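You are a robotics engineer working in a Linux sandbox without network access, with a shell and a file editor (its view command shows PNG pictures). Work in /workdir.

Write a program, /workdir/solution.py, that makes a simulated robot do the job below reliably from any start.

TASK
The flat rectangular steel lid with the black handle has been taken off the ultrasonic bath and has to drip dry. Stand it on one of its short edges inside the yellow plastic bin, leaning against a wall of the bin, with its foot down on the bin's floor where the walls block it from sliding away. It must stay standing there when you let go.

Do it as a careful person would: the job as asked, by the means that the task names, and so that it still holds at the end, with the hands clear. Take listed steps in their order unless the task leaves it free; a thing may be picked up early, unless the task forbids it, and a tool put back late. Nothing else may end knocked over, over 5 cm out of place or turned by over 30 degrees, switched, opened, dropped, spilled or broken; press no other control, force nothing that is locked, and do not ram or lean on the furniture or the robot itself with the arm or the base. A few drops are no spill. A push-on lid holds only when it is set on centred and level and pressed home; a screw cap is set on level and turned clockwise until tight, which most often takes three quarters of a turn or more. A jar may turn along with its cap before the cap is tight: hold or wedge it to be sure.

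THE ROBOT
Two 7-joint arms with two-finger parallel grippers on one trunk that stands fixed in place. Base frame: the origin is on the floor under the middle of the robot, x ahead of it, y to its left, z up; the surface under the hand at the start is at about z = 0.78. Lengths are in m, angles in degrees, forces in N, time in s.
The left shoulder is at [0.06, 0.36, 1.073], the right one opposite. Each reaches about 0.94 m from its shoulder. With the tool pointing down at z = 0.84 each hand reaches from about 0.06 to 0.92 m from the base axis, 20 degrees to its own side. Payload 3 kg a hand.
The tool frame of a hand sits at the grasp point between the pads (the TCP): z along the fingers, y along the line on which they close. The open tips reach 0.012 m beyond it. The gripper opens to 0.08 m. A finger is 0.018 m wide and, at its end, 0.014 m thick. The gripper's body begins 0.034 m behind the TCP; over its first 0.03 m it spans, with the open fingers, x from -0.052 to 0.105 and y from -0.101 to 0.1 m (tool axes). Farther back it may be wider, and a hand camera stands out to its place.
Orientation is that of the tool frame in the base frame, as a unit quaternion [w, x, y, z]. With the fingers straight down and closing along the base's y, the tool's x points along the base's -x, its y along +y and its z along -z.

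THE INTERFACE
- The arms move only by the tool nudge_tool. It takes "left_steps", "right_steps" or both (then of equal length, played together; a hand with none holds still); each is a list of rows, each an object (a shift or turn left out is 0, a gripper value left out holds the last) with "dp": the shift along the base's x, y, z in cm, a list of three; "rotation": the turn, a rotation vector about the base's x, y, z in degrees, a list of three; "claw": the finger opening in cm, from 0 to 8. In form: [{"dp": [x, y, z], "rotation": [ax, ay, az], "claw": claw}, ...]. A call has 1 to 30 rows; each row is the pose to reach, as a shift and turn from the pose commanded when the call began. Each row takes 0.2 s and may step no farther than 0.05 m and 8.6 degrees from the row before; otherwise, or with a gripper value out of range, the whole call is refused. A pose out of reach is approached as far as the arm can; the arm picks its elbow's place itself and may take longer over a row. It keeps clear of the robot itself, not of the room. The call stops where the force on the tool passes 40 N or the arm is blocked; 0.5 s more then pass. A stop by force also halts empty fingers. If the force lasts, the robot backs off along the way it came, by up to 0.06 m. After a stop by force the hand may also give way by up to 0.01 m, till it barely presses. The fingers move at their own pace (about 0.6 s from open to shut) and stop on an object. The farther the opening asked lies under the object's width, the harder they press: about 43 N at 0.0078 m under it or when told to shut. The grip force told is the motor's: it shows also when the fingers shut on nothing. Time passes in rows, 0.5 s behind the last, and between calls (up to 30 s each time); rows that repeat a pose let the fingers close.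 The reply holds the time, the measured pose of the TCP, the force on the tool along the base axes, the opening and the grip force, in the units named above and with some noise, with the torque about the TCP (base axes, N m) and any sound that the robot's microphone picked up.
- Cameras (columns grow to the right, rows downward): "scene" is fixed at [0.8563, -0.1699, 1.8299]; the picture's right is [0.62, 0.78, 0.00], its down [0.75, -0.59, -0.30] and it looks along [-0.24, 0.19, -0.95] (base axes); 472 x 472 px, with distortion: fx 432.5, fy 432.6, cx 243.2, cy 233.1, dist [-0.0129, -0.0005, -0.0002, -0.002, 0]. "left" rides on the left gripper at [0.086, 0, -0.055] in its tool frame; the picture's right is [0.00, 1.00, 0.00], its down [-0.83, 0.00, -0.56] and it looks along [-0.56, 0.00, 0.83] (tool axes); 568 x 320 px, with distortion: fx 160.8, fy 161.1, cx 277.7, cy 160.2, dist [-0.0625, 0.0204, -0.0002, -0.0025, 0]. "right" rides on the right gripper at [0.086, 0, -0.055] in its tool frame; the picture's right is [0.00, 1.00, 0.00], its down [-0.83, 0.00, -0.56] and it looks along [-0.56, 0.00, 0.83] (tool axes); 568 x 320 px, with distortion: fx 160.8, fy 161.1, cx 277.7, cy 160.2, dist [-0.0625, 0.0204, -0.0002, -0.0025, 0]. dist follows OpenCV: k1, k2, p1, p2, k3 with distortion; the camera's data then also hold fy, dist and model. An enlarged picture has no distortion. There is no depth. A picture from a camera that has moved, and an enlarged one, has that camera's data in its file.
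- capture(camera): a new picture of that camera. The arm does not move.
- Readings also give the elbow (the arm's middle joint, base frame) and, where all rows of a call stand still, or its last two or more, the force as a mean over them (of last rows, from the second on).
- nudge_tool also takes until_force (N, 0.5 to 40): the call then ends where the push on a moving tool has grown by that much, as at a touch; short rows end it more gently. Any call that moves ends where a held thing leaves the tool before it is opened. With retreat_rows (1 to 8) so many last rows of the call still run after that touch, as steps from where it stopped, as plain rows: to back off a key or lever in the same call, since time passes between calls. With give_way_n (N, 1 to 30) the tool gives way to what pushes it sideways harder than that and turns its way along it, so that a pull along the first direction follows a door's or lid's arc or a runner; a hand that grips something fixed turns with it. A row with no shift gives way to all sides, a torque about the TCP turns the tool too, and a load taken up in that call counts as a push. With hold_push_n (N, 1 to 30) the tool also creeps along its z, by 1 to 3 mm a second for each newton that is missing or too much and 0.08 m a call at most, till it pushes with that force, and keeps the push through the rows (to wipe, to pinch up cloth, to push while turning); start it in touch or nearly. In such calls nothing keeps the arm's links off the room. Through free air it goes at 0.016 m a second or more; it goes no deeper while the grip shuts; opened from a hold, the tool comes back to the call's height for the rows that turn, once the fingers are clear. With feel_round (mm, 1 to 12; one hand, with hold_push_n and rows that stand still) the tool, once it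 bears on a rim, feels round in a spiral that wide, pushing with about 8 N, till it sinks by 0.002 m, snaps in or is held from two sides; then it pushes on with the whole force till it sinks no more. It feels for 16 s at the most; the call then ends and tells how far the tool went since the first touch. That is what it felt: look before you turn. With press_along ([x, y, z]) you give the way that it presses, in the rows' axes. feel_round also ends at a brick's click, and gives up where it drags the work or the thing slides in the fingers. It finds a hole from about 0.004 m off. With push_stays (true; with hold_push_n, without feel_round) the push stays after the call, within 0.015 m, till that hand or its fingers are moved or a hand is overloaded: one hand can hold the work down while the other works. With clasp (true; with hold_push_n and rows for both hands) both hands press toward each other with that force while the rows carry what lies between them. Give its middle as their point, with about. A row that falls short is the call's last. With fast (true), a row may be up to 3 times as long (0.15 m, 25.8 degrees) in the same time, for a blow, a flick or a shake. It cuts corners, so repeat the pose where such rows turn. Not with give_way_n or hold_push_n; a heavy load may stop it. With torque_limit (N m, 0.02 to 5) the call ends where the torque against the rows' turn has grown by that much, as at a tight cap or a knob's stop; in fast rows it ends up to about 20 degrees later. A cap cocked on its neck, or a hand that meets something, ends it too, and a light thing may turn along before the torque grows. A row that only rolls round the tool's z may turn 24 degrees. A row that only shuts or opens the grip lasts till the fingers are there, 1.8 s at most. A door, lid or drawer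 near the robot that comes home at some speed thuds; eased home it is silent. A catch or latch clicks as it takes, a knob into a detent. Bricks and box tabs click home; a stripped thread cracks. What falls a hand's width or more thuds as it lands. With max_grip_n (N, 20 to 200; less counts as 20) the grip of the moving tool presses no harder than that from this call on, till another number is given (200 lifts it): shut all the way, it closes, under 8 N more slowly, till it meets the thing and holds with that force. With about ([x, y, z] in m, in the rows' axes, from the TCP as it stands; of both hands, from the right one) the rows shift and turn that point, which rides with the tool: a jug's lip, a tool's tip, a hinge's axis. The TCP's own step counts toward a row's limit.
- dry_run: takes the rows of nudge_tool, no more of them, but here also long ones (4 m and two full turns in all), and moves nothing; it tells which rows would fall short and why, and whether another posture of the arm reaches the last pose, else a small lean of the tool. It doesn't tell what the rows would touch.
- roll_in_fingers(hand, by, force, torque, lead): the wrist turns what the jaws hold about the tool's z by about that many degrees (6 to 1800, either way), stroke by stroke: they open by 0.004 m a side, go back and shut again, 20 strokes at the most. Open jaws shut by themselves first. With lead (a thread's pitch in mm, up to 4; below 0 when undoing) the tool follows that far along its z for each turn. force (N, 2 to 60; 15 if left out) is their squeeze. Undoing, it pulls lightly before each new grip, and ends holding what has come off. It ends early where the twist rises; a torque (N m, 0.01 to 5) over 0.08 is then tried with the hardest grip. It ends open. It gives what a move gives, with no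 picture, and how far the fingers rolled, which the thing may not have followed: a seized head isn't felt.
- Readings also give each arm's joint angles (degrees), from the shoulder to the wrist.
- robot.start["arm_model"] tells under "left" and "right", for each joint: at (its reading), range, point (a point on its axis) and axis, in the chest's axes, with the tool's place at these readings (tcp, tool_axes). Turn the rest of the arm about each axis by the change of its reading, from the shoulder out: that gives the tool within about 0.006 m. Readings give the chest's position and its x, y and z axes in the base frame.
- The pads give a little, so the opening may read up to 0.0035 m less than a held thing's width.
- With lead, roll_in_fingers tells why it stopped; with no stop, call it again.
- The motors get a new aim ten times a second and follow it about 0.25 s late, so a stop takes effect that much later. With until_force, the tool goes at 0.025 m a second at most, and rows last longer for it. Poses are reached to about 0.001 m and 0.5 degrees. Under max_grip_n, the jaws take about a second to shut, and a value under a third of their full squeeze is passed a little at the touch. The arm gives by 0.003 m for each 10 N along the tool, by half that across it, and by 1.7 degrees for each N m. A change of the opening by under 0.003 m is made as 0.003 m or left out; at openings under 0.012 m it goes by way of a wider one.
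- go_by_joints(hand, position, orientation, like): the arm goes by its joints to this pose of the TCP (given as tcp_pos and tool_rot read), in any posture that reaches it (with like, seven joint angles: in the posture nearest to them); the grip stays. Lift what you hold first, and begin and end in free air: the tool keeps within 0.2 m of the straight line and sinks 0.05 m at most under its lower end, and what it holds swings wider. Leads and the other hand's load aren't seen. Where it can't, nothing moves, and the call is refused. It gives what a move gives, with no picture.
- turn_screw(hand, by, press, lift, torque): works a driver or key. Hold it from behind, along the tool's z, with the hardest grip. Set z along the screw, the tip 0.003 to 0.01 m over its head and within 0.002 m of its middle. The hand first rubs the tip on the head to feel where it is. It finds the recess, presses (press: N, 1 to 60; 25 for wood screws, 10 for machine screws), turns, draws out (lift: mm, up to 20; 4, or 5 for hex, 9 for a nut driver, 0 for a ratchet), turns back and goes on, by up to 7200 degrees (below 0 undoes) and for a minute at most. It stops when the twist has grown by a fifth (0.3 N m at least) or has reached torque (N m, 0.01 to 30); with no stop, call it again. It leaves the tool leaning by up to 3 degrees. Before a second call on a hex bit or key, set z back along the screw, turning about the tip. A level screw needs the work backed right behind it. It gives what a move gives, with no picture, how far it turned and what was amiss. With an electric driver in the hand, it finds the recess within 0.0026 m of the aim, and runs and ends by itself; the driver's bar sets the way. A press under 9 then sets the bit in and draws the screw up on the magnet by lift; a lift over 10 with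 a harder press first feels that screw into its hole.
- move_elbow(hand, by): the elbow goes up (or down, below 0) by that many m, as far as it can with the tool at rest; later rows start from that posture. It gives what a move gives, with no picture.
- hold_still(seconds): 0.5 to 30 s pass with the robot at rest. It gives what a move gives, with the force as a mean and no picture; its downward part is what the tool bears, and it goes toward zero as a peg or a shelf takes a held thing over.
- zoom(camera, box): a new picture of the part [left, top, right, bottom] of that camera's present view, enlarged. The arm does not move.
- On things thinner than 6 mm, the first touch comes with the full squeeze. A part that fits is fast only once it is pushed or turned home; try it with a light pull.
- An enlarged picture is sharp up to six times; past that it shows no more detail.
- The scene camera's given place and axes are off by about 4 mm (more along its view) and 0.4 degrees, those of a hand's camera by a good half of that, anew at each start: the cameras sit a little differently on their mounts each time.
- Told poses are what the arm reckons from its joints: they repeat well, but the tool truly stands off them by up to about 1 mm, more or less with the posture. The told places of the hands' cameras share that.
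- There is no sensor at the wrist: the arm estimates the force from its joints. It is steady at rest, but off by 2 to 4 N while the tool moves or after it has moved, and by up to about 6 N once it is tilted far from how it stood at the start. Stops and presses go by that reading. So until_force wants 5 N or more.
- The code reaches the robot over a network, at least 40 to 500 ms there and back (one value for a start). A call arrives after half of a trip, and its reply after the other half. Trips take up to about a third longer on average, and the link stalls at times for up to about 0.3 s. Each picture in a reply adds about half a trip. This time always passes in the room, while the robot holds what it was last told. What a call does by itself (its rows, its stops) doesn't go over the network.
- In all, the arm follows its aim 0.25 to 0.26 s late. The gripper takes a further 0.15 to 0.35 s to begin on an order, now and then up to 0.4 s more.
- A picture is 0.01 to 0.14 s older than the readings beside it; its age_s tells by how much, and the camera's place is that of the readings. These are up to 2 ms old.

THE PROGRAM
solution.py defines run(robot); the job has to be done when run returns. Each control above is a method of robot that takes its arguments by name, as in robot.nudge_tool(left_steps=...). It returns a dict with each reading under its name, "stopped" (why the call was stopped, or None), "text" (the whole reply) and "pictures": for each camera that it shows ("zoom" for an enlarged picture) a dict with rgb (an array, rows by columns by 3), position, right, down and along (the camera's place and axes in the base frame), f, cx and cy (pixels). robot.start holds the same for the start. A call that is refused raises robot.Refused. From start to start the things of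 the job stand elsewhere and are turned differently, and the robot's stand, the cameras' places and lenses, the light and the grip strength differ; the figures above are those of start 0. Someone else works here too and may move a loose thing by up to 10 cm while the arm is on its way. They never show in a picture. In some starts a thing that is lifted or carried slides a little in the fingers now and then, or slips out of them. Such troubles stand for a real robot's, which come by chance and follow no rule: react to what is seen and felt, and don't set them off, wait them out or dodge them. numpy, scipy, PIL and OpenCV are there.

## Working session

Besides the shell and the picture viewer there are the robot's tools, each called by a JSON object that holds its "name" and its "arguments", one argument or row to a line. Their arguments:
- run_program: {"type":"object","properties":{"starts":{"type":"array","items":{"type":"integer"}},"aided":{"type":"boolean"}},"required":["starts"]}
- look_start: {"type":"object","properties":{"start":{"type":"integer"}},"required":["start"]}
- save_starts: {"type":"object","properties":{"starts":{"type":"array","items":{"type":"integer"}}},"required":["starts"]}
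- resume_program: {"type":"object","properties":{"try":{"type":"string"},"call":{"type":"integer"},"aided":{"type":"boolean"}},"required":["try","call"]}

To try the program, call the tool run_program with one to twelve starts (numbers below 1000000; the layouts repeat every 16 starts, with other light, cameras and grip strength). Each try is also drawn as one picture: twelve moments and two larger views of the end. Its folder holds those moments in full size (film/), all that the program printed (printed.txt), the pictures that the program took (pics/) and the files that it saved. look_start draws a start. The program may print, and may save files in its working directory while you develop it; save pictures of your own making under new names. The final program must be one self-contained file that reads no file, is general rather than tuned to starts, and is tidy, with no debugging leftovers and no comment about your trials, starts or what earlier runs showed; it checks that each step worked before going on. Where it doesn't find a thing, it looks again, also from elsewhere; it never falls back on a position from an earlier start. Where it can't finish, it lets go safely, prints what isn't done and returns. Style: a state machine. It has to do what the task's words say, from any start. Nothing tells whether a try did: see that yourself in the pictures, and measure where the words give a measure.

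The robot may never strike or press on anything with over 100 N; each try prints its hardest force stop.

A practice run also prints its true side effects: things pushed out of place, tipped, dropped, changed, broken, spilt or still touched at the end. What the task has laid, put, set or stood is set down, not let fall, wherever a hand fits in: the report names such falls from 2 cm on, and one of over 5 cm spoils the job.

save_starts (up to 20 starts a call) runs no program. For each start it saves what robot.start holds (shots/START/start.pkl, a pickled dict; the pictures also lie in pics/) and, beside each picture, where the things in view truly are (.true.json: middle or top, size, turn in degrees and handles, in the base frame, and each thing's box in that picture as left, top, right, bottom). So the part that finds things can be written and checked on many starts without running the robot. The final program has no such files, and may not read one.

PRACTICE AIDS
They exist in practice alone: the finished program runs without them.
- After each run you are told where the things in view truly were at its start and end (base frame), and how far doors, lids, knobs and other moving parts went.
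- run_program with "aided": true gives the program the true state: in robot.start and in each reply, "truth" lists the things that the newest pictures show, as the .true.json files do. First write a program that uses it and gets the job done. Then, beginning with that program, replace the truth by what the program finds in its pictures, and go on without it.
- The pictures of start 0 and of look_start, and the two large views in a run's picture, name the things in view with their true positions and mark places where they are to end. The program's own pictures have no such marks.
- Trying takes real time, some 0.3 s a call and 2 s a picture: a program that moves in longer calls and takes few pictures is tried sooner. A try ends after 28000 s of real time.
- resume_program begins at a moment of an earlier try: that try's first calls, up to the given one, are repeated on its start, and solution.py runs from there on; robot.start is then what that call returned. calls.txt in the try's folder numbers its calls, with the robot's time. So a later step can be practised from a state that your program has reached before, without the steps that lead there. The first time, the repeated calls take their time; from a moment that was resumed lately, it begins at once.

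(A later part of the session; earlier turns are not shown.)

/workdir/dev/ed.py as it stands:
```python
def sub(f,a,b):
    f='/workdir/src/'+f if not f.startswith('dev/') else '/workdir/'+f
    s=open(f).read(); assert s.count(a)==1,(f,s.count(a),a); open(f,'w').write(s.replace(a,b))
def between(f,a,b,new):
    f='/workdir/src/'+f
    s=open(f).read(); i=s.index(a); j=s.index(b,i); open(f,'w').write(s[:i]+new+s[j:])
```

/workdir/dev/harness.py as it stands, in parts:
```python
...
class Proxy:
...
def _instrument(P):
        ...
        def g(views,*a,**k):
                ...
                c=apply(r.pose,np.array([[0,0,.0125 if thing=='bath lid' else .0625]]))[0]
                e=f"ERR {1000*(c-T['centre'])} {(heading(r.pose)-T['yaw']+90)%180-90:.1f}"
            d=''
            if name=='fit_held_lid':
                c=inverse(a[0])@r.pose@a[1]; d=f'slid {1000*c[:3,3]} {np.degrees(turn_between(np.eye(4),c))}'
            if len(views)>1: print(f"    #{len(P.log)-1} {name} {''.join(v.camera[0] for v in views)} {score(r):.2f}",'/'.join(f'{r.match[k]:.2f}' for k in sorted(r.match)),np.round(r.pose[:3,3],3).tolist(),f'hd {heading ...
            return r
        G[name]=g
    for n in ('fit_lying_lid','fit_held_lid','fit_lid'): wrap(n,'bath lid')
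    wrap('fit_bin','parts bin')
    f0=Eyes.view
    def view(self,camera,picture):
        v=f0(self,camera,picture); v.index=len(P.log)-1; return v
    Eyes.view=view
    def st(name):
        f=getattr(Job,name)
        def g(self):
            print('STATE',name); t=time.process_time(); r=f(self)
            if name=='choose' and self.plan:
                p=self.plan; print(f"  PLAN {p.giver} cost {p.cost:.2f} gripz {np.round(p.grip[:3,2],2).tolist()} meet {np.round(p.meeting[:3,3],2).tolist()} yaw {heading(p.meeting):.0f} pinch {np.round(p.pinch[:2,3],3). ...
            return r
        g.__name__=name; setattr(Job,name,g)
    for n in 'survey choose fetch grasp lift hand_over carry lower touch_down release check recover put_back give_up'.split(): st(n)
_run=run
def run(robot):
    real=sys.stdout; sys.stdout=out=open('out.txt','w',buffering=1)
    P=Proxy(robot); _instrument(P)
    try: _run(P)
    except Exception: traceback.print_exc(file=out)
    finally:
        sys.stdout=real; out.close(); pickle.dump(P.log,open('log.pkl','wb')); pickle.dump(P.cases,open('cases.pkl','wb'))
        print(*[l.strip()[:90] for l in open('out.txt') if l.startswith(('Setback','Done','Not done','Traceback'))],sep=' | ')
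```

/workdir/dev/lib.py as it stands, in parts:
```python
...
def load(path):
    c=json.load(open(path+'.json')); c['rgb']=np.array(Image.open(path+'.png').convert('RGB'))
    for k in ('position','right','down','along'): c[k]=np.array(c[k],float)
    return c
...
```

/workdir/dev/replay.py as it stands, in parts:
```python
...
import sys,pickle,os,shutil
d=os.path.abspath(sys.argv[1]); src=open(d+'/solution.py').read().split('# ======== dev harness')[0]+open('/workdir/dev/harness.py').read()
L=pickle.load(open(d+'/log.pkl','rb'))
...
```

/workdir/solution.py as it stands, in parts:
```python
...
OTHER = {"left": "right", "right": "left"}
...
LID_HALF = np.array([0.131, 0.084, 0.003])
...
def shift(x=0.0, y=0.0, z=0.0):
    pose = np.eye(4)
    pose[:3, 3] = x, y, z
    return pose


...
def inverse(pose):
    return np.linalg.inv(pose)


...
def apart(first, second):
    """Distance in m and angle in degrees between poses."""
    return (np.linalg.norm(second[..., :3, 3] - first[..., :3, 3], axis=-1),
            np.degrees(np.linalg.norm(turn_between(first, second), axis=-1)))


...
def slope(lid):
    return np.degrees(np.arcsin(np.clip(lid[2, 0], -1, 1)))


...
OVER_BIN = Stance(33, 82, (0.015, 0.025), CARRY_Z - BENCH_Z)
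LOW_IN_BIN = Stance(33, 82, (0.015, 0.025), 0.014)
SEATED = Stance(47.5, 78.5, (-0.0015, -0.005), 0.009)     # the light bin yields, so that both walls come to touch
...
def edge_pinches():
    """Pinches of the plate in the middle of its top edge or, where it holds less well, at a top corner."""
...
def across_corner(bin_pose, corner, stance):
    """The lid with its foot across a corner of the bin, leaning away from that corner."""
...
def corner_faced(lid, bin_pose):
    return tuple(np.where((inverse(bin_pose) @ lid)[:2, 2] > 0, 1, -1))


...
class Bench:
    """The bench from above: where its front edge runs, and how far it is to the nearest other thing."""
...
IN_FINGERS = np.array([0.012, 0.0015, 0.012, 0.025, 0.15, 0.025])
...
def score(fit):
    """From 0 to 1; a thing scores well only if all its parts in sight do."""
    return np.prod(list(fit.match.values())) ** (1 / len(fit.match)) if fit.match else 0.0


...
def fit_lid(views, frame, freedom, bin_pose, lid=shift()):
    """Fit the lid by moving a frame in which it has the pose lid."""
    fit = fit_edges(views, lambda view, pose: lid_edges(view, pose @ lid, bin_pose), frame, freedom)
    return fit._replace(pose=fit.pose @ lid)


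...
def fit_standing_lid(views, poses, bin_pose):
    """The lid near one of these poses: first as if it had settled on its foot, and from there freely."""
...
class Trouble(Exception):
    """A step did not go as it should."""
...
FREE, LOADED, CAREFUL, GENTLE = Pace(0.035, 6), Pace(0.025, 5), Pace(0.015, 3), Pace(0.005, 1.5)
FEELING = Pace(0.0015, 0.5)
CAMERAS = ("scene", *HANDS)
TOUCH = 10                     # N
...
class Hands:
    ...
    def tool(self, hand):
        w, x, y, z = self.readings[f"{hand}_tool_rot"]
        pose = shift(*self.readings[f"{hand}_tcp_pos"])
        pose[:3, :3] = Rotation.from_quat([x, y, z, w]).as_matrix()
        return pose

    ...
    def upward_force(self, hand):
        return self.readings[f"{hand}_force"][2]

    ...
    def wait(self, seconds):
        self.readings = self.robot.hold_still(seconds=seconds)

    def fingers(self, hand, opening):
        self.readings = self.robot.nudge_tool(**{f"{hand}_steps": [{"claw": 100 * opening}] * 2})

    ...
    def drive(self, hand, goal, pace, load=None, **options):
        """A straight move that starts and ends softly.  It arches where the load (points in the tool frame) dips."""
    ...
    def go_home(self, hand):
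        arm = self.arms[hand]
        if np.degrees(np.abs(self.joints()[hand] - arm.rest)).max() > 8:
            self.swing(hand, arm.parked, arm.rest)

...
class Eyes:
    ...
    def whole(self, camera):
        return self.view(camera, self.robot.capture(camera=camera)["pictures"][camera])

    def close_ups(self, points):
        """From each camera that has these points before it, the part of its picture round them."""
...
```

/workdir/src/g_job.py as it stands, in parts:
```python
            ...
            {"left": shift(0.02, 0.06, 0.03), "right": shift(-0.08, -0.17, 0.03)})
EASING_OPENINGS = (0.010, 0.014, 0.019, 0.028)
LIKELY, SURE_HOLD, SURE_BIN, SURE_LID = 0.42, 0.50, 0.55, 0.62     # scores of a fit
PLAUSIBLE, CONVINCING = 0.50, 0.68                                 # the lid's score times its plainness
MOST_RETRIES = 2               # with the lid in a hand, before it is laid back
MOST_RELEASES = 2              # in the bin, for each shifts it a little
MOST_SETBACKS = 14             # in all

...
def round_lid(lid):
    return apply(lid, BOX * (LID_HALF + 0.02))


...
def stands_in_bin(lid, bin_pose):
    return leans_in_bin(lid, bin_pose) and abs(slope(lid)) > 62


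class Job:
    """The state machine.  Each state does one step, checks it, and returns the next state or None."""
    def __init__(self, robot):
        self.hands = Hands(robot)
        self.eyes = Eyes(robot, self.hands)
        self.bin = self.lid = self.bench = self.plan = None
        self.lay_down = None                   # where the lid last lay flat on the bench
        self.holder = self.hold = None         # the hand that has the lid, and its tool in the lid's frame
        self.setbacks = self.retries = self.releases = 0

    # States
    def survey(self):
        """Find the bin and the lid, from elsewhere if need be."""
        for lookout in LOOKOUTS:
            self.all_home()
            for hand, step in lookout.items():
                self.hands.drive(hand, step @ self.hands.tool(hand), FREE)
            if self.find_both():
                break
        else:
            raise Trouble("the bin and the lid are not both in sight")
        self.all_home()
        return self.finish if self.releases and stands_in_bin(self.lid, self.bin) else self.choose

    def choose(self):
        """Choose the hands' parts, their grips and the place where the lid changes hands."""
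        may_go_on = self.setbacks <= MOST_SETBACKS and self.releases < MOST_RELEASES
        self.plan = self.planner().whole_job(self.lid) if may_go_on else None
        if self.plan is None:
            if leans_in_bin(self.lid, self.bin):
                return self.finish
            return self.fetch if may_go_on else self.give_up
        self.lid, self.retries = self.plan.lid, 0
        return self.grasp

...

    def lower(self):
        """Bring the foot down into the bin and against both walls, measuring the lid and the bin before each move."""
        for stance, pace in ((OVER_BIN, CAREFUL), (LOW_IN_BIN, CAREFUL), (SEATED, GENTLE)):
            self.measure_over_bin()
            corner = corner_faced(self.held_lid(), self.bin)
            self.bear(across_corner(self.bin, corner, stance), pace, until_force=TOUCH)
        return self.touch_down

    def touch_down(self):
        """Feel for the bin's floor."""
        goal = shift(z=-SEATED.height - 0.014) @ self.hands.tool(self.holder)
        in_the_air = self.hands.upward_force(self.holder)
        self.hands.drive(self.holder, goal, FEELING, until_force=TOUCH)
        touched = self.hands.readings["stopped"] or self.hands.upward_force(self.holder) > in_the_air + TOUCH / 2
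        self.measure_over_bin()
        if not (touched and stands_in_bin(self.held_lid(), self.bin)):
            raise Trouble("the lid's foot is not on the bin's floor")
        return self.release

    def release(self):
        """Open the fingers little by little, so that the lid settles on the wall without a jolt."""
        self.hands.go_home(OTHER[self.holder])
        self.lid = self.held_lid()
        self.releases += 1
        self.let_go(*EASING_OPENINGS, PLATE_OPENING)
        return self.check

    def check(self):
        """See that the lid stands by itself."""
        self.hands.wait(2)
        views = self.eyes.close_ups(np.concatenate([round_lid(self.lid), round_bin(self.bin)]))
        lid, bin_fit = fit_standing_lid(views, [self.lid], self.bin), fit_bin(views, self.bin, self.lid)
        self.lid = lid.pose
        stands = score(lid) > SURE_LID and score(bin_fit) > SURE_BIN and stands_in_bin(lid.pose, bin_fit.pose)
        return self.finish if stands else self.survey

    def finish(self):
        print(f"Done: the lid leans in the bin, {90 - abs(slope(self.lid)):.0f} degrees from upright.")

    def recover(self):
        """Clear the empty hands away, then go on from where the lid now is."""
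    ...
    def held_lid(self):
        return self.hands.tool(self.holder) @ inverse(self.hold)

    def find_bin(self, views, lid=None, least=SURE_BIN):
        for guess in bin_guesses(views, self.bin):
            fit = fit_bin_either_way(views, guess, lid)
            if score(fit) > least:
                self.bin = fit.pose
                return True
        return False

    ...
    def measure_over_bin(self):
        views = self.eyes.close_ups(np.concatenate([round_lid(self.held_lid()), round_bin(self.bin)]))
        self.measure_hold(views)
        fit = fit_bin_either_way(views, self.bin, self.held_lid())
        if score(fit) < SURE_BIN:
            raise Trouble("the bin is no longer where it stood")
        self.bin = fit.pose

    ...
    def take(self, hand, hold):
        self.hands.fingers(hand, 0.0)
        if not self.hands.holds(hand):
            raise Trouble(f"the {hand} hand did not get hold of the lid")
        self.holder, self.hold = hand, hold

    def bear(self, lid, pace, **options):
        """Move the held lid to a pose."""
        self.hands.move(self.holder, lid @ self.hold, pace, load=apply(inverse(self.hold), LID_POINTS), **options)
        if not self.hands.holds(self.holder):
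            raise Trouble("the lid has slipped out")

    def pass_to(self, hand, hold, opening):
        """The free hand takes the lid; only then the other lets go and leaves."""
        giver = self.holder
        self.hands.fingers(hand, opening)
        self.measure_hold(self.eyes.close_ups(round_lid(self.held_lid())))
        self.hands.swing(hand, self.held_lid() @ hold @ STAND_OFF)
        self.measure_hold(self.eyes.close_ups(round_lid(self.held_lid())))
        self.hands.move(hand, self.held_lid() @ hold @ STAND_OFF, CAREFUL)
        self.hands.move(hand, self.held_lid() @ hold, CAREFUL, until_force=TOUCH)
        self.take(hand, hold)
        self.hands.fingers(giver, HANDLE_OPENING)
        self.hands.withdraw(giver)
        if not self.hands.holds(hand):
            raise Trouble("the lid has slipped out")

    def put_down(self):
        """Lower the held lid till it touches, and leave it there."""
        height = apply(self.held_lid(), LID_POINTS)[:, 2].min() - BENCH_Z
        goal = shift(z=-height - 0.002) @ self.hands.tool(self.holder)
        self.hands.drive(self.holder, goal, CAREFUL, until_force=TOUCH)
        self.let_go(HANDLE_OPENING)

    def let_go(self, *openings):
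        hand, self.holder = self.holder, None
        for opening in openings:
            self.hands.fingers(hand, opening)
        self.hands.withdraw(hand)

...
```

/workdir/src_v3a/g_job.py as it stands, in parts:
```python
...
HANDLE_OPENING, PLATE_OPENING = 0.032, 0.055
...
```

```bash
cd /workdir && python3 - <<'EOF'
import sys; sys.path.insert(0,'dev')
from ed import *
G='g_job.py'
sub(G,'''MOST_RELEASES = 2              # in the bin, for each shifts it a little
''','''MOST_SEATINGS = 4              # in the bin, for each shifts it a little
MOST_BIN_SHIFT = 0.028         # m, by all seatings before the last
''')
sub(G,'''        self.setbacks = self.retries = self.releases = 0
''','''        self.seatings = []                     # where the bin stood before each
        self.setbacks = self.retries = 0
''')
sub(G,'if self.releases and stands_in_bin','if self.seatings and stands_in_bin')
sub(G,'and self.releases < MOST_RELEASES','and self.may_seat()')
between(G,'    def lower(self):','    def check(self):','''    def lower(self):
        """Bring the foot down into the bin, clear of its walls."""
        self.bring_to(OVER_BIN, CAREFUL)
        self.bring_to(LOW_IN_BIN, CAREFUL)
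        return self.seat

    def seat(self):
        """Bring the foot against both walls, and feel for the bin's floor."""
        self.seatings.append(self.bin)
        self.bring_to(SEATED, GENTLE)
        goal = shift(z=-SEATED.height - 0.014) @ self.hands.tool(self.holder)
        in_the_air = self.hands.upward_force(self.holder)
        self.hands.drive(self.holder, goal, FEELING, until_force=TOUCH)
        touched = self.hands.readings["stopped"] or self.hands.upward_force(self.holder) > in_the_air + TOUCH / 2
        self.measure_over_bin()
        if not (touched and stands_in_bin(self.held_lid(), self.bin)):
            raise Trouble("the lid's foot is not on the bin's floor")
        return self.loosen

    def loosen(self):
        """Open the fingers little by little, and see whether the lid settles on the wall or tips on to a finger."""
        self.lid = self.held_lid()
        for opening in (*EASING_OPENINGS, PLATE_OPENING):
            self.hands.fingers(self.holder, opening)
        self.hands.wait(1)
        fit = fit_standing_lid(self.eyes.close_ups(round_lid(self.lid)), [self.lid], self.bin)
        if score(fit) < SURE_LID:
            return self.release
        self.lid = fit.pose
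        off_middle = abs((inverse(self.lid) @ self.hands.tool(self.holder))[2, 3])
        tipping = PLATE_OPENING / 2 - off_middle - LID_HALF[2] < FINGER_GAP
        return self.take_up if tipping and self.may_seat() else self.release

    def take_up(self):
        """Pinch the tipping lid again and draw it off the floor and the walls."""
        print("The lid does not rest on the wall; it is seated again.")
        for opening in reversed(EASING_OPENINGS[1:]):
            self.hands.fingers(self.holder, opening)
        self.take(self.holder, self.hold)
        self.bear(shift(z=SEATED.height) @ self.held_lid(), GENTLE)
        self.bring_to(LOW_IN_BIN, GENTLE)
        return self.seat

    def release(self):
        self.hands.go_home(OTHER[self.holder])
        self.leave()
        return self.check

''')
sub(G,'''EASING_OPENINGS = (0.010, 0.014, 0.019, 0.028)
''','''EASING_OPENINGS = (0.010, 0.014, 0.019, 0.028)
FINGER_GAP = 0.005             # m; a lid that is nearer than this to an open finger may be leaning on it
''')
sub(G,'''    def find_bin(self''','''    def may_seat(self):
        return (len(self.seatings) < MOST_SEATINGS
                and all(apart(before, self.bin)[0] < MOST_BIN_SHIFT for before in self.seatings))

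    def find_bin(self''')
sub(G,'''    def pass_to(self''','''    def bring_to(self, stance, pace):
        """Measure the held lid and the bin, then move to a stance across the corner that the lid faces."""
        self.measure_over_bin()
        self.bear(across_corner(self.bin, corner_faced(self.held_lid(), self.bin), stance), pace, until_force=TOUCH)

    def pass_to(self''')
sub(G,'''        self.let_go(HANDLE_OPENING)

    def let_go(self, *openings):
        hand, self.holder = self.holder, None
        for opening in openings:
            self.hands.fingers(hand, opening)
''','''        self.hands.fingers(self.holder, HANDLE_OPENING)
        self.leave()

    def leave(self):
        hand, self.holder = self.holder, None
''')
sub('dev/harness.py','lower touch_down release','lower seat loosen take_up release')
sub('dev/harness.py',"for n in ('fit_lying_lid','fit_held_lid','fit_lid')","for n in ('fit_lying_lid','fit_held_lid','fit_standing_lid')")
sub('dev/harness.py',"('Setback','Done',","('The lid','Setback','Done',")
EOF
cat > dev/resume_loosen.py <<'EOF'

# ---- start at the end of a touch-down, right hand holding
def _resumed(robot):
    job=Job(robot); job.holder='right'
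    views=[job.eyes.whole(c) for c in CAMERAS]
    assert job.find_bin(views,least=LIKELY); tool=job.hands.tool('right')
    fits=[fit_lid(views,tool,IN_FINGERS,job.bin,inverse(g.tool)) for g in edge_pinches() if slope(tool@inverse(g.tool))>70 and stands_in_bin(tool@inverse(g.tool),job.bin)]
    best=max(fits,key=score); job.hold=inverse(best.pose)@tool; job.measure_over_bin(); job.lid=job.held_lid()
    job.bench=Bench(views[0],job.bin,job.lid); job.seatings=[job.bin]
    state=job.loosen
    while state: state=state()
def run(robot):
    first=pickle.load(open('/workdir/shots/3/start.pkl','rb'))
    st=dict(first); st.update({k:v for k,v in robot.start.items() if k!='pictures'})
    st['pictures']={c:robot.capture(camera=c)['pictures'][c] for c in CAMERAS}
    class R:
        start=st; Refused=robot.Refused
        def __getattr__(s,n): return getattr(robot,n)
    global _run; _run=_resumed
    _harness(R())
EOF
(cat src/*.py dev/harness.py; echo "_harness=run"; cat dev/resume_loosen.py) > solution.py; python3 -B -c "import solution"; cat dev/force_slide.py
```

```text
_lower=Job.lower; _SEATED=SEATED
def lower(self):
    globals()['SEATED']=Stance(25,70,(0.005,0.02),0.009) if self.releases==0 else _SEATED
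    try: return _lower(self)
    finally: globals()['SEATED']=_SEATED
Job.lower=lower
```

{"name": "resume_program", "arguments": {
  "try": "042_start2077",
  "call": 56
}}

```text
start 2077: the program ran to its end; ended at 160 s after 52 calls; force stops 0; side effects: none; picture: runs/044_start2077/film.png
truly, at the start (base frame, m): bath lid middle [0.791, 0.061, 0.796], turned -4.0 degrees; parts bin middle [0.833, -0.168, 0.842], turned 76.0 degrees
truly, at the end (base frame, m): bath lid middle [0.895, -0.167, 0.916], turned 21.0 degrees; parts bin middle [0.858, -0.148, 0.842], turned 66.0 degrees; valve spring middle [0.744, -0.38, 0.805], turned -90.0 degrees
truly, parts that move: air pressure selector turns from -45 (shut) to 45 (open) degrees: 45 at the start, 45 to 45 on the way, 45 at the end; air valve lever turns from 0 (shut) to 90 (open) degrees: 0 at the start, 0 to 0 on the way, 0 at the end; tester probe slides from 0 (shut) to 110 (open) mm: 0 at the start, 0 to 0 on the way, 0 at the end; blow-off hood turns from 0 (shut) to 105 (open) degrees: -0 at the start, -0 to -0 on the way, -0 at the end; blow-off stop button slides from 0 (shut) to 4 (open) mm: -0 at the start, -0 to -0 on the way, -0 at the end; blow-off start button slides from 0 (shut) to 4 (open) mm: -0 at the start, -0 to -0 on the way, -0 at the end
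The lid does not rest on the wall; it is seated again. | Done: the lid leans in the bin, 11 degrees from upright.
```

{"name": "resume_program", "arguments": {
  "try": "041_start2071",
  "call": 57
}}

```text
start 2071: the program ran to its end; ended at 189 s after 84 calls; force stops 0; side effects: none; picture: runs/045_start2071/film.png
truly, at the start (base frame, m): bath lid middle [0.874, 0.094, 0.796], turned 10.0 degrees; parts bin middle [0.802, -0.139, 0.842], turned 92.0 degrees; valve spring middle [0.684, -0.38, 0.805], turned -90.0 degrees; engine valve middle [0.742, -0.38, 0.835], turned -90.0 degrees; valve spring middle [0.684, -0.422, 0.805], turned -50.0 degrees
truly, at the end (base frame, m): bath lid middle [0.841, -0.132, 0.882], turned 75.0 degrees; parts bin middle [0.832, -0.106, 0.842], turned 75.0 degrees; valve spring middle [0.684, -0.38, 0.805], turned -90.0 degrees; valve spring middle [0.684, -0.422, 0.805], turned -50.0 degrees; engine valve middle [0.742, -0.38, 0.835], turned -90.0 degrees; valve spring middle [0.684, -0.464, 0.805], turned -10.0 degrees
truly, parts that move: measure button slides from 0 (shut) to 4 (open) mm: -0 at the start, -0 to -0 on the way, -0 at the end; air valve lever turns from 0 (shut) to 90 (open) degrees: 0 at the start, 0 to 0 on the way, 0 at the end; air pressure selector turns from -45 (shut) to 45 (open) degrees: 45 at the start, 45 to 45 on the way, 45 at the end; tester probe slides from 0 (shut) to 110 (open) mm: 0 at the start, 0 to 0 on the way, 0 at the end; blow-off hood turns from 0 (shut) to 105 (open) degrees: -0 at the start, -0 to -0 on the way, -0 at the end; blow-off stop button slides from 0 (shut) to 4 (open) mm: -0 at the start, -0 to -0 on the way, -0 at the end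; blow-off start button slides from 0 (shut) to 4 (open) mm: -0 at the start, -0 to -0 on the way, -0 at the end
The lid does not rest on the wall; it is seated again. | The lid does not rest on the wall; it is seated again. | Done: the lid leans in the bin, 48 degrees from upright.
```

```bash
cd /workdir; ls; ls src dev; wc -l src/*.py; cat runs/045_start2071/out.txt 2>/dev/null | head -100; ls runs/045_start2071
```

```text
dev
pics
runs
shots
solution.py
src
src_v1
src_v2
src_v3a
src_v3b
start0
dev:
aided1.py
aided2.py
cases.py
common.py
draw.py
ed.py
exp_base.py
force_drag.py
force_drop.py
force_fault.py
force_rim.py
force_slide.py
force_watch.py
harness.py
lib.py
replay.py
resume_loosen.py
resume_shim.py
slip.py
solution_v2_41deg.py
solution_v3_steep.py
solution_v4.py
solution_v5.py
statics.py
step_release.py
summ.py
t_2040.py
t_2040b.py
t_2040c.py
t_bias.py
t_cover.py
t_elbow.py
t_far.py
t_far2.py
t_flip.py
t_held.py
t_log.py
t_model.py
t_plain.py
t_plan.py
t_release.py
t_sag.py
t_score.py
t_shelf.py
t_slips.py
t_stand.py
t_view.py
t_vis.py
t_where.py
unused.py

src:
a_head.py
b_arm.py
c_plan.py
d_view.py
e_fit.py
f_robot.py
g_job.py
  104 src/a_head.py
  129 src/b_arm.py
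  313 src/c_plan.py
  125 src/d_view.py
  394 src/e_fit.py
  142 src/f_robot.py
  363 src/g_job.py
 1570 total
    #3 fit_bin slr 0.80 0.85/0.76 [0.813, -0.129, 0.78] hd 86 sl 0.0  
    #3 fit_bin slr 0.71 0.67/0.76 [0.808, -0.128, 0.78] hd -95 sl -0.0  
    #6 fit_held_lid slr 0.76 0.74/0.75/0.80 [0.842, -0.148, 0.911] hd -138 sl 78.1 slid [ 0.4 -0.3 -0.6] [-0.1 -0.3 -0.3] 
    #6 fit_bin slr 0.82 0.84/0.81 [0.812, -0.128, 0.78] hd 86 sl 0.0  
    #6 fit_bin slr 0.67 0.56/0.79 [0.806, -0.128, 0.78] hd -94 sl -0.0  
STATE loosen
  #7 nudge_tool t=97.5 right n=2 p=[0.8284, -0.1651, 1.022] F=[-1.6, 1.9, -0.5] w=0.0098 g=0.2 q=[29, 41, -21, 72, 14, 53, 56]   
  #8 nudge_tool t=98.8 right n=2 p=[0.8284, -0.1651, 1.022] F=[-1.6, 1.9, -0.5] w=0.0139 g=0.2 q=[29, 41, -21, 72, 14, 53, 56]   
  #9 nudge_tool t=100.1 right n=2 p=[0.8284, -0.1651, 1.022] F=[-1.6, 1.9, -0.5] w=0.019 g=0.1 q=[29, 41, -21, 72, 15, 53, 56]   
  #10 nudge_tool t=101.5 right n=2 p=[0.8284, -0.1651, 1.0219] F=[-1.6, 2.0, -0.5] w=0.0278 g=0.3 q=[29, 41, -21, 72, 14, 53, 56]   
  #11 nudge_tool t=103.0 right n=2 p=[0.8284, -0.1651, 1.022] F=[-1.4, 2.1, -0.3] w=0.055 g=0.0 q=[29, 41, -21, 72, 14, 53, 56]   
  #12 hold_still t=104.8   
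    #15 fit_standing_lid slr 0.80 0.69/0.81/0.91 [0.829, -0.151, 0.906] hd -136 sl 71.9  
STATE take_up
The lid does not rest on the wall; it is seated again.
  #16 nudge_tool t=107.8 right n=2 p=[0.8284, -0.1651, 1.0219] F=[-1.6, 1.9, -0.5] w=0.0281 g=0.2 q=[29, 41, -21, 72, 15, 53, 56]   
  #17 nudge_tool t=109.2 right n=2 p=[0.8283, -0.1651, 1.0219] F=[-1.7, 1.9, -0.5] w=0.019 g=0.2 q=[29, 41, -21, 72, 14, 53, 56]   
  #18 nudge_tool t=110.5 right n=2 p=[0.8283, -0.1652, 1.0219] F=[-1.7, 2.0, -0.6] w=0.0142 g=0.3 q=[29, 41, -21, 72, 14, 53, 56]   
  #19 nudge_tool t=112.1 right n=2 p=[0.8283, -0.1655, 1.0221] F=[-0.9, 0.1, 0.3] w=0.006 g=30.0 q=[29, 41, -21, 72, 14, 53, 56]   
  #20 nudge_tool t=113.4 right n=3 p=[0.8279, -0.165, 1.0313] F=[-0.4, 2.0, -2.5] w=0.006 g=30.0 q=[29, 41, -22, 72, 14, 54, 56]   
    #23 fit_held_lid slr 0.77 0.75/0.74/0.82 [0.839, -0.144, 0.917] hd -146 sl 78.3 slid [ 8.4 -0.2  1.3] [ 0.1 -1.6  0.4] 
    #23 fit_bin slr 0.83 0.84/0.81 [0.813, -0.127, 0.78] hd 86 sl 0.0  
    #23 fit_bin slr 0.67 0.57/0.79 [0.81, -0.127, 0.78] hd -94 sl -0.0  
  #24 nudge_tool t=117.3 right n=8 p=[0.8177, -0.1541, 1.0429] F=[-0.7, 1.4, -1.7] w=0.006 g=30.0 q=[28, 41, -19, 68, 14, 61, 48]   
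STATE seat
    #27 fit_held_lid slr 0.79 0.79/0.78/0.78 [0.817, -0.134, 0.93] hd -129 sl 81.8 slid [ 2.1  0.4 -1.9] [ 0.  -0.3 -0.8] 
    #27 fit_bin slr 0.82 0.82/0.81 [0.813, -0.127, 0.78] hd 86 sl 0.0  
    #27 fit_bin slr 0.67 0.57/0.79 [0.81, -0.127, 0.78] hd -94 sl -0.0  
  #28 nudge_tool t=122.0 right n=12 p=[0.8418, -0.1633, 1.0344] F=[-1.7, 2.9, -1.3] w=0.006 g=29.9 q=[27, 46, -21, 62, 16, 60, 61]   
  #29 nudge_tool t=125.2 right n=17 p=[0.8413, -0.1628, 1.0244] F=[-1.1, 3.5, 0.3] w=0.006 g=29.8 q=[28, 46, -21, 64, 15, 58, 62]   stopped in row 12 (right hand): the force on the tool changed by as much as was asked; the commanded pose now lies on the row's line, as far along as the tool got
    #32 fit_held_lid slr 0.80 0.75/0.80/0.85 [0.852, -0.14, 0.91] hd -144 sl 78.6 slid [-0.9 -0.1  1.9] [ 0.  -0.2  0.7] 
    #32 fit_bin slr 0.81 0.84/0.79 [0.822, -0.117, 0.78] hd 81 sl 0.0  
    #32 fit_bin slr 0.72 0.66/0.79 [0.819, -0.116, 0.78] hd -99 sl -0.0  
STATE loosen
  #33 nudge_tool t=128.3 right n=2 p=[0.8418, -0.1633, 1.024] F=[-0.5, 2.5, 1.0] w=0.0098 g=0.6 q=[27, 46, -21, 64, 16, 58, 61]   
  #34 nudge_tool t=129.6 right n=2 p=[0.8418, -0.1633, 1.024] F=[-0.6, 2.5, 1.1] w=0.0139 g=0.9 q=[27, 46, -21, 64, 16, 58, 61]   
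  #35 nudge_tool t=131.0 right n=2 p=[0.8418, -0.1633, 1.024] F=[-0.5, 2.5, 0.9] w=0.019 g=0.0 q=[27, 46, -21, 64, 16, 58, 61]   
  #36 nudge_tool t=132.6 right n=2 p=[0.8418, -0.1633, 1.024] F=[-0.5, 2.6, 1.0] w=0.0278 g=0.3 q=[27, 46, -21, 64, 16, 58, 61]   
  #37 nudge_tool t=134.1 right n=2 p=[0.8417, -0.1634, 1.0241] F=[-0.6, 2.7, 1.0] w=0.055 g=0.0 q=[27, 46, -21, 64, 16, 58, 61]   
  #38 hold_still t=135.8   
    #41 fit_standing_lid slr 0.78 0.72/0.80/0.81 [0.837, -0.142, 0.905] hd -142 sl 71.7  
STATE take_up
The lid does not rest on the wall; it is seated again.
  #42 nudge_tool t=138.8 right n=2 p=[0.8426, -0.1631, 1.0238] F=[-0.4, 2.8, 0.4] w=0.0281 g=0.1 q=[27, 46, -21, 64, 16, 59, 62]   
  #43 nudge_tool t=140.4 right n=2 p=[0.8426, -0.163, 1.0238] F=[-0.4, 2.9, 0.5] w=0.0192 g=0.6 q=[27, 46, -21, 64, 16, 59, 62]   
  #44 nudge_tool t=141.7 right n=2 p=[0.8426, -0.163, 1.0238] F=[-0.4, 3.0, 0.6] w=0.0142 g=0.5 q=[27, 46, -21, 64, 16, 59, 62]   
  #45 nudge_tool t=143.3 right n=2 p=[0.8425, -0.1631, 1.024] F=[-1.3, 2.7, 1.0] w=0.006 g=29.6 q=[27, 46, -21, 63, 16, 59, 62]   
  #46 nudge_tool t=144.6 right n=3 p=[0.842, -0.1628, 1.033] F=[-0.6, 1.7, -2.2] w=0.006 g=30.0 q=[27, 46, -21, 63, 15, 60, 62]   
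    #49 fit_held_lid slr 0.78 0.78/0.75/0.82 [0.849, -0.134, 0.917] hd -153 sl 78.4 slid [10.1 -0.   0.7] [-0.1 -2.   0.3] 
    #49 fit_bin slr 0.75 0.72/0.78 [0.824, -0.115, 0.78] hd 80 sl 0.0  
    #49 fit_bin slr 0.67 0.58/0.77 [0.821, -0.114, 0.78] hd -100 sl -0.0  
  #50 nudge_tool t=148.5 right n=8 p=[0.8329, -0.1498, 1.0451] F=[0.1, 1.3, -1.6] w=0.006 g=29.8 q=[25, 47, -18, 57, 15, 68, 54]   
STATE seat
    #53 fit_held_lid slr 0.77 0.77/0.82/0.73 [0.827, -0.122, 0.93] hd -137 sl 81.6 slid [ 1.9  0.2 -2.1] [-0.3 -0.5 -0.6] 
    #53 fit_bin slr 0.75 0.69/0.81 [0.824, -0.115, 0.78] hd 80 sl 0.0  
    #53 fit_bin slr 0.66 0.54/0.81 [0.82, -0.114, 0.78] hd -100 sl -0.0  
  #54 nudge_tool t=153.3 right n=12 p=[0.8556, -0.1639, 1.0363] F=[-3.5, 2.0, -0.3] w=0.006 g=30.3 q=[24, 51, -20, 52, 17, 67, 67]   
  #55 nudge_tool t=156.6 right n=17 p=[0.855, -0.164, 1.0269] F=[-2.7, 3.1, 2.4] w=0.006 g=30.2 q=[24, 51, -20, 53, 17, 65, 67]   stopped in row 12 (right hand): the force on the tool changed by as much as was asked; the commanded pose now lies on the row's line, as far along as the tool got
    #58 fit_held_lid slr 0.83 0.84/0.79/0.85 [0.861, -0.131, 0.912] hd -147 sl 78.9 slid [ 0.1 -0.2  1.1] [ 0.4 -0.2  1.2] 
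    #58 fit_bin slr 0.75 0.72/0.77 [0.833, -0.105, 0.78] hd 75 sl 0.0  
    #58 fit_bin slr 0.67 0.57/0.78 [0.833, -0.106, 0.78] hd -105 sl -0.0  
STATE loosen
  #59 nudge_tool t=159.9 right n=2 p=[0.8556, -0.1641, 1.0263] F=[-2.5, 3.0, 1.4] w=0.0098 g=0.2 q=[24, 51, -20, 53, 17, 65, 67]   
  #60 nudge_tool t=161.5 right n=2 p=[0.8556, -0.1641, 1.0264] F=[-2.5, 3.1, 1.4] w=0.0139 g=0.1 q=[24, 51, -20, 53, 17, 65, 67]   
  #61 nudge_tool t=162.8 right n=2 p=[0.8556, -0.1641, 1.0264] F=[-2.6, 3.0, 1.4] w=0.019 g=0.2 q=[24, 51, -20, 53, 17, 65, 67]   
  #62 nudge_tool t=164.1 right n=2 p=[0.8556, -0.1641, 1.0264] F=[-2.6, 3.1, 1.4] w=0.0278 g=0.0 q=[24, 51, -20, 53, 17, 65, 67]   
  #63 nudge_tool t=165.7 right n=2 p=[0.8556, -0.1641, 1.0264] F=[-2.7, 3.1, 1.5] w=0.055 g=0.3 q=[24, 51, -20, 53, 17, 65, 67]   
  #64 hold_still t=167.4   
    #67 fit_standing_lid slr 0.80 0.72/0.79/0.88 [0.846, -0.131, 0.906] hd -150 sl 72.3  
STATE release
  #68 go_by_joints t=171.6 left n=0 p=[0.5024, 0.3492, 1.1892] F=[-1.6, 0.1, 0.9] w=0.0317 g=0.0 q=[-25, -23, 22, 123, 9, 79, -5] like [1, 0, -1, 0, 0, 0, 0] ey=0.308 
  #69 nudge_tool t=173.6 right n=6 p=[0.8398, -0.1676, 1.0946] F=[-0.5, 1.9, -0.5] w=0.055 g=0.1 q=[25, 46, -21, 53, 16, 71, 68]   
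  #70 nudge_tool t=175.0 right n=3 p=[0.8402, -0.1679, 1.1292] F=[-1.0, 2.0, -0.9] w=0.055 g=0.1 q=[23, 48, -20, 43, 16, 78, 69]   
  #71 go_by_joints t=178.3 right n=0 p=[0.4983, -0.2796, 1.163] F=[-1.0, 0.8, 0.6] w=0.055 g=0.0 q=[6, -20, 4, 126, 1, 75, 9] like [0, 0, 0, 0, 0, 0, 0]  
STATE check
  #72 hold_still t=181.0   
    #75 fit_standing_lid slr 0.41 0.49/0.24/0.59 [0.861, -0.131, 0.904] hd -147 sl 73.7  
    #75 fit_bin slr 0.70 0.78/0.64 [0.829, -0.109, 0.78] hd 75 sl 0.0  
STATE survey
    #78 fit_bin slr 0.75 0.79/0.71 [0.83, -0.111, 0.78] hd 75 sl 0.0  
    #78 fit_bin slr 0.71 0.71/0.71 [0.831, -0.111, 0.78] hd -105 sl -0.0  
    #78 fit_lying_lid slr 0.45 0.54/0.25/0.69 [0.86, -0.155, 0.783] hd -91 sl -0.0  
    #78 fit_lying_lid slr 0.59 0.63/0.43/0.76 [1.053, -0.166, 0.783] hd 136 sl -0.0  
    #78 fit_lying_lid slr 0.59 0.62/0.41/0.80 [0.845, -0.115, 0.783] hd 161 sl -0.0  
    #78 fit_standing_lid slr 0.87 0.87/0.83/0.93 [0.841, -0.145, 0.868] hd -106 sl 43.6  
    #78 fit_lying_lid slr 0.87 0.86/0.82/0.93 [0.841, -0.146, 0.867] hd -106 sl 43.7  
    #81 fit_lying_lid slr 0.85 0.84/0.83/0.88 [0.843, -0.146, 0.867] hd -105 sl 42.4  
    #81 fit_bin slr 0.88 0.89/0.87 [0.831, -0.111, 0.78] hd 75 sl 0.0  
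    #81 fit_bin slr 0.81 0.74/0.87 [0.831, -0.111, 0.78] hd -105 sl -0.0  
STATE choose
Done: the lid leans in the bin, 48 degrees from upright.
calls.txt
cases.pkl
film
film.png
log.pkl
out.txt
pics
printed.txt
solution.py
```

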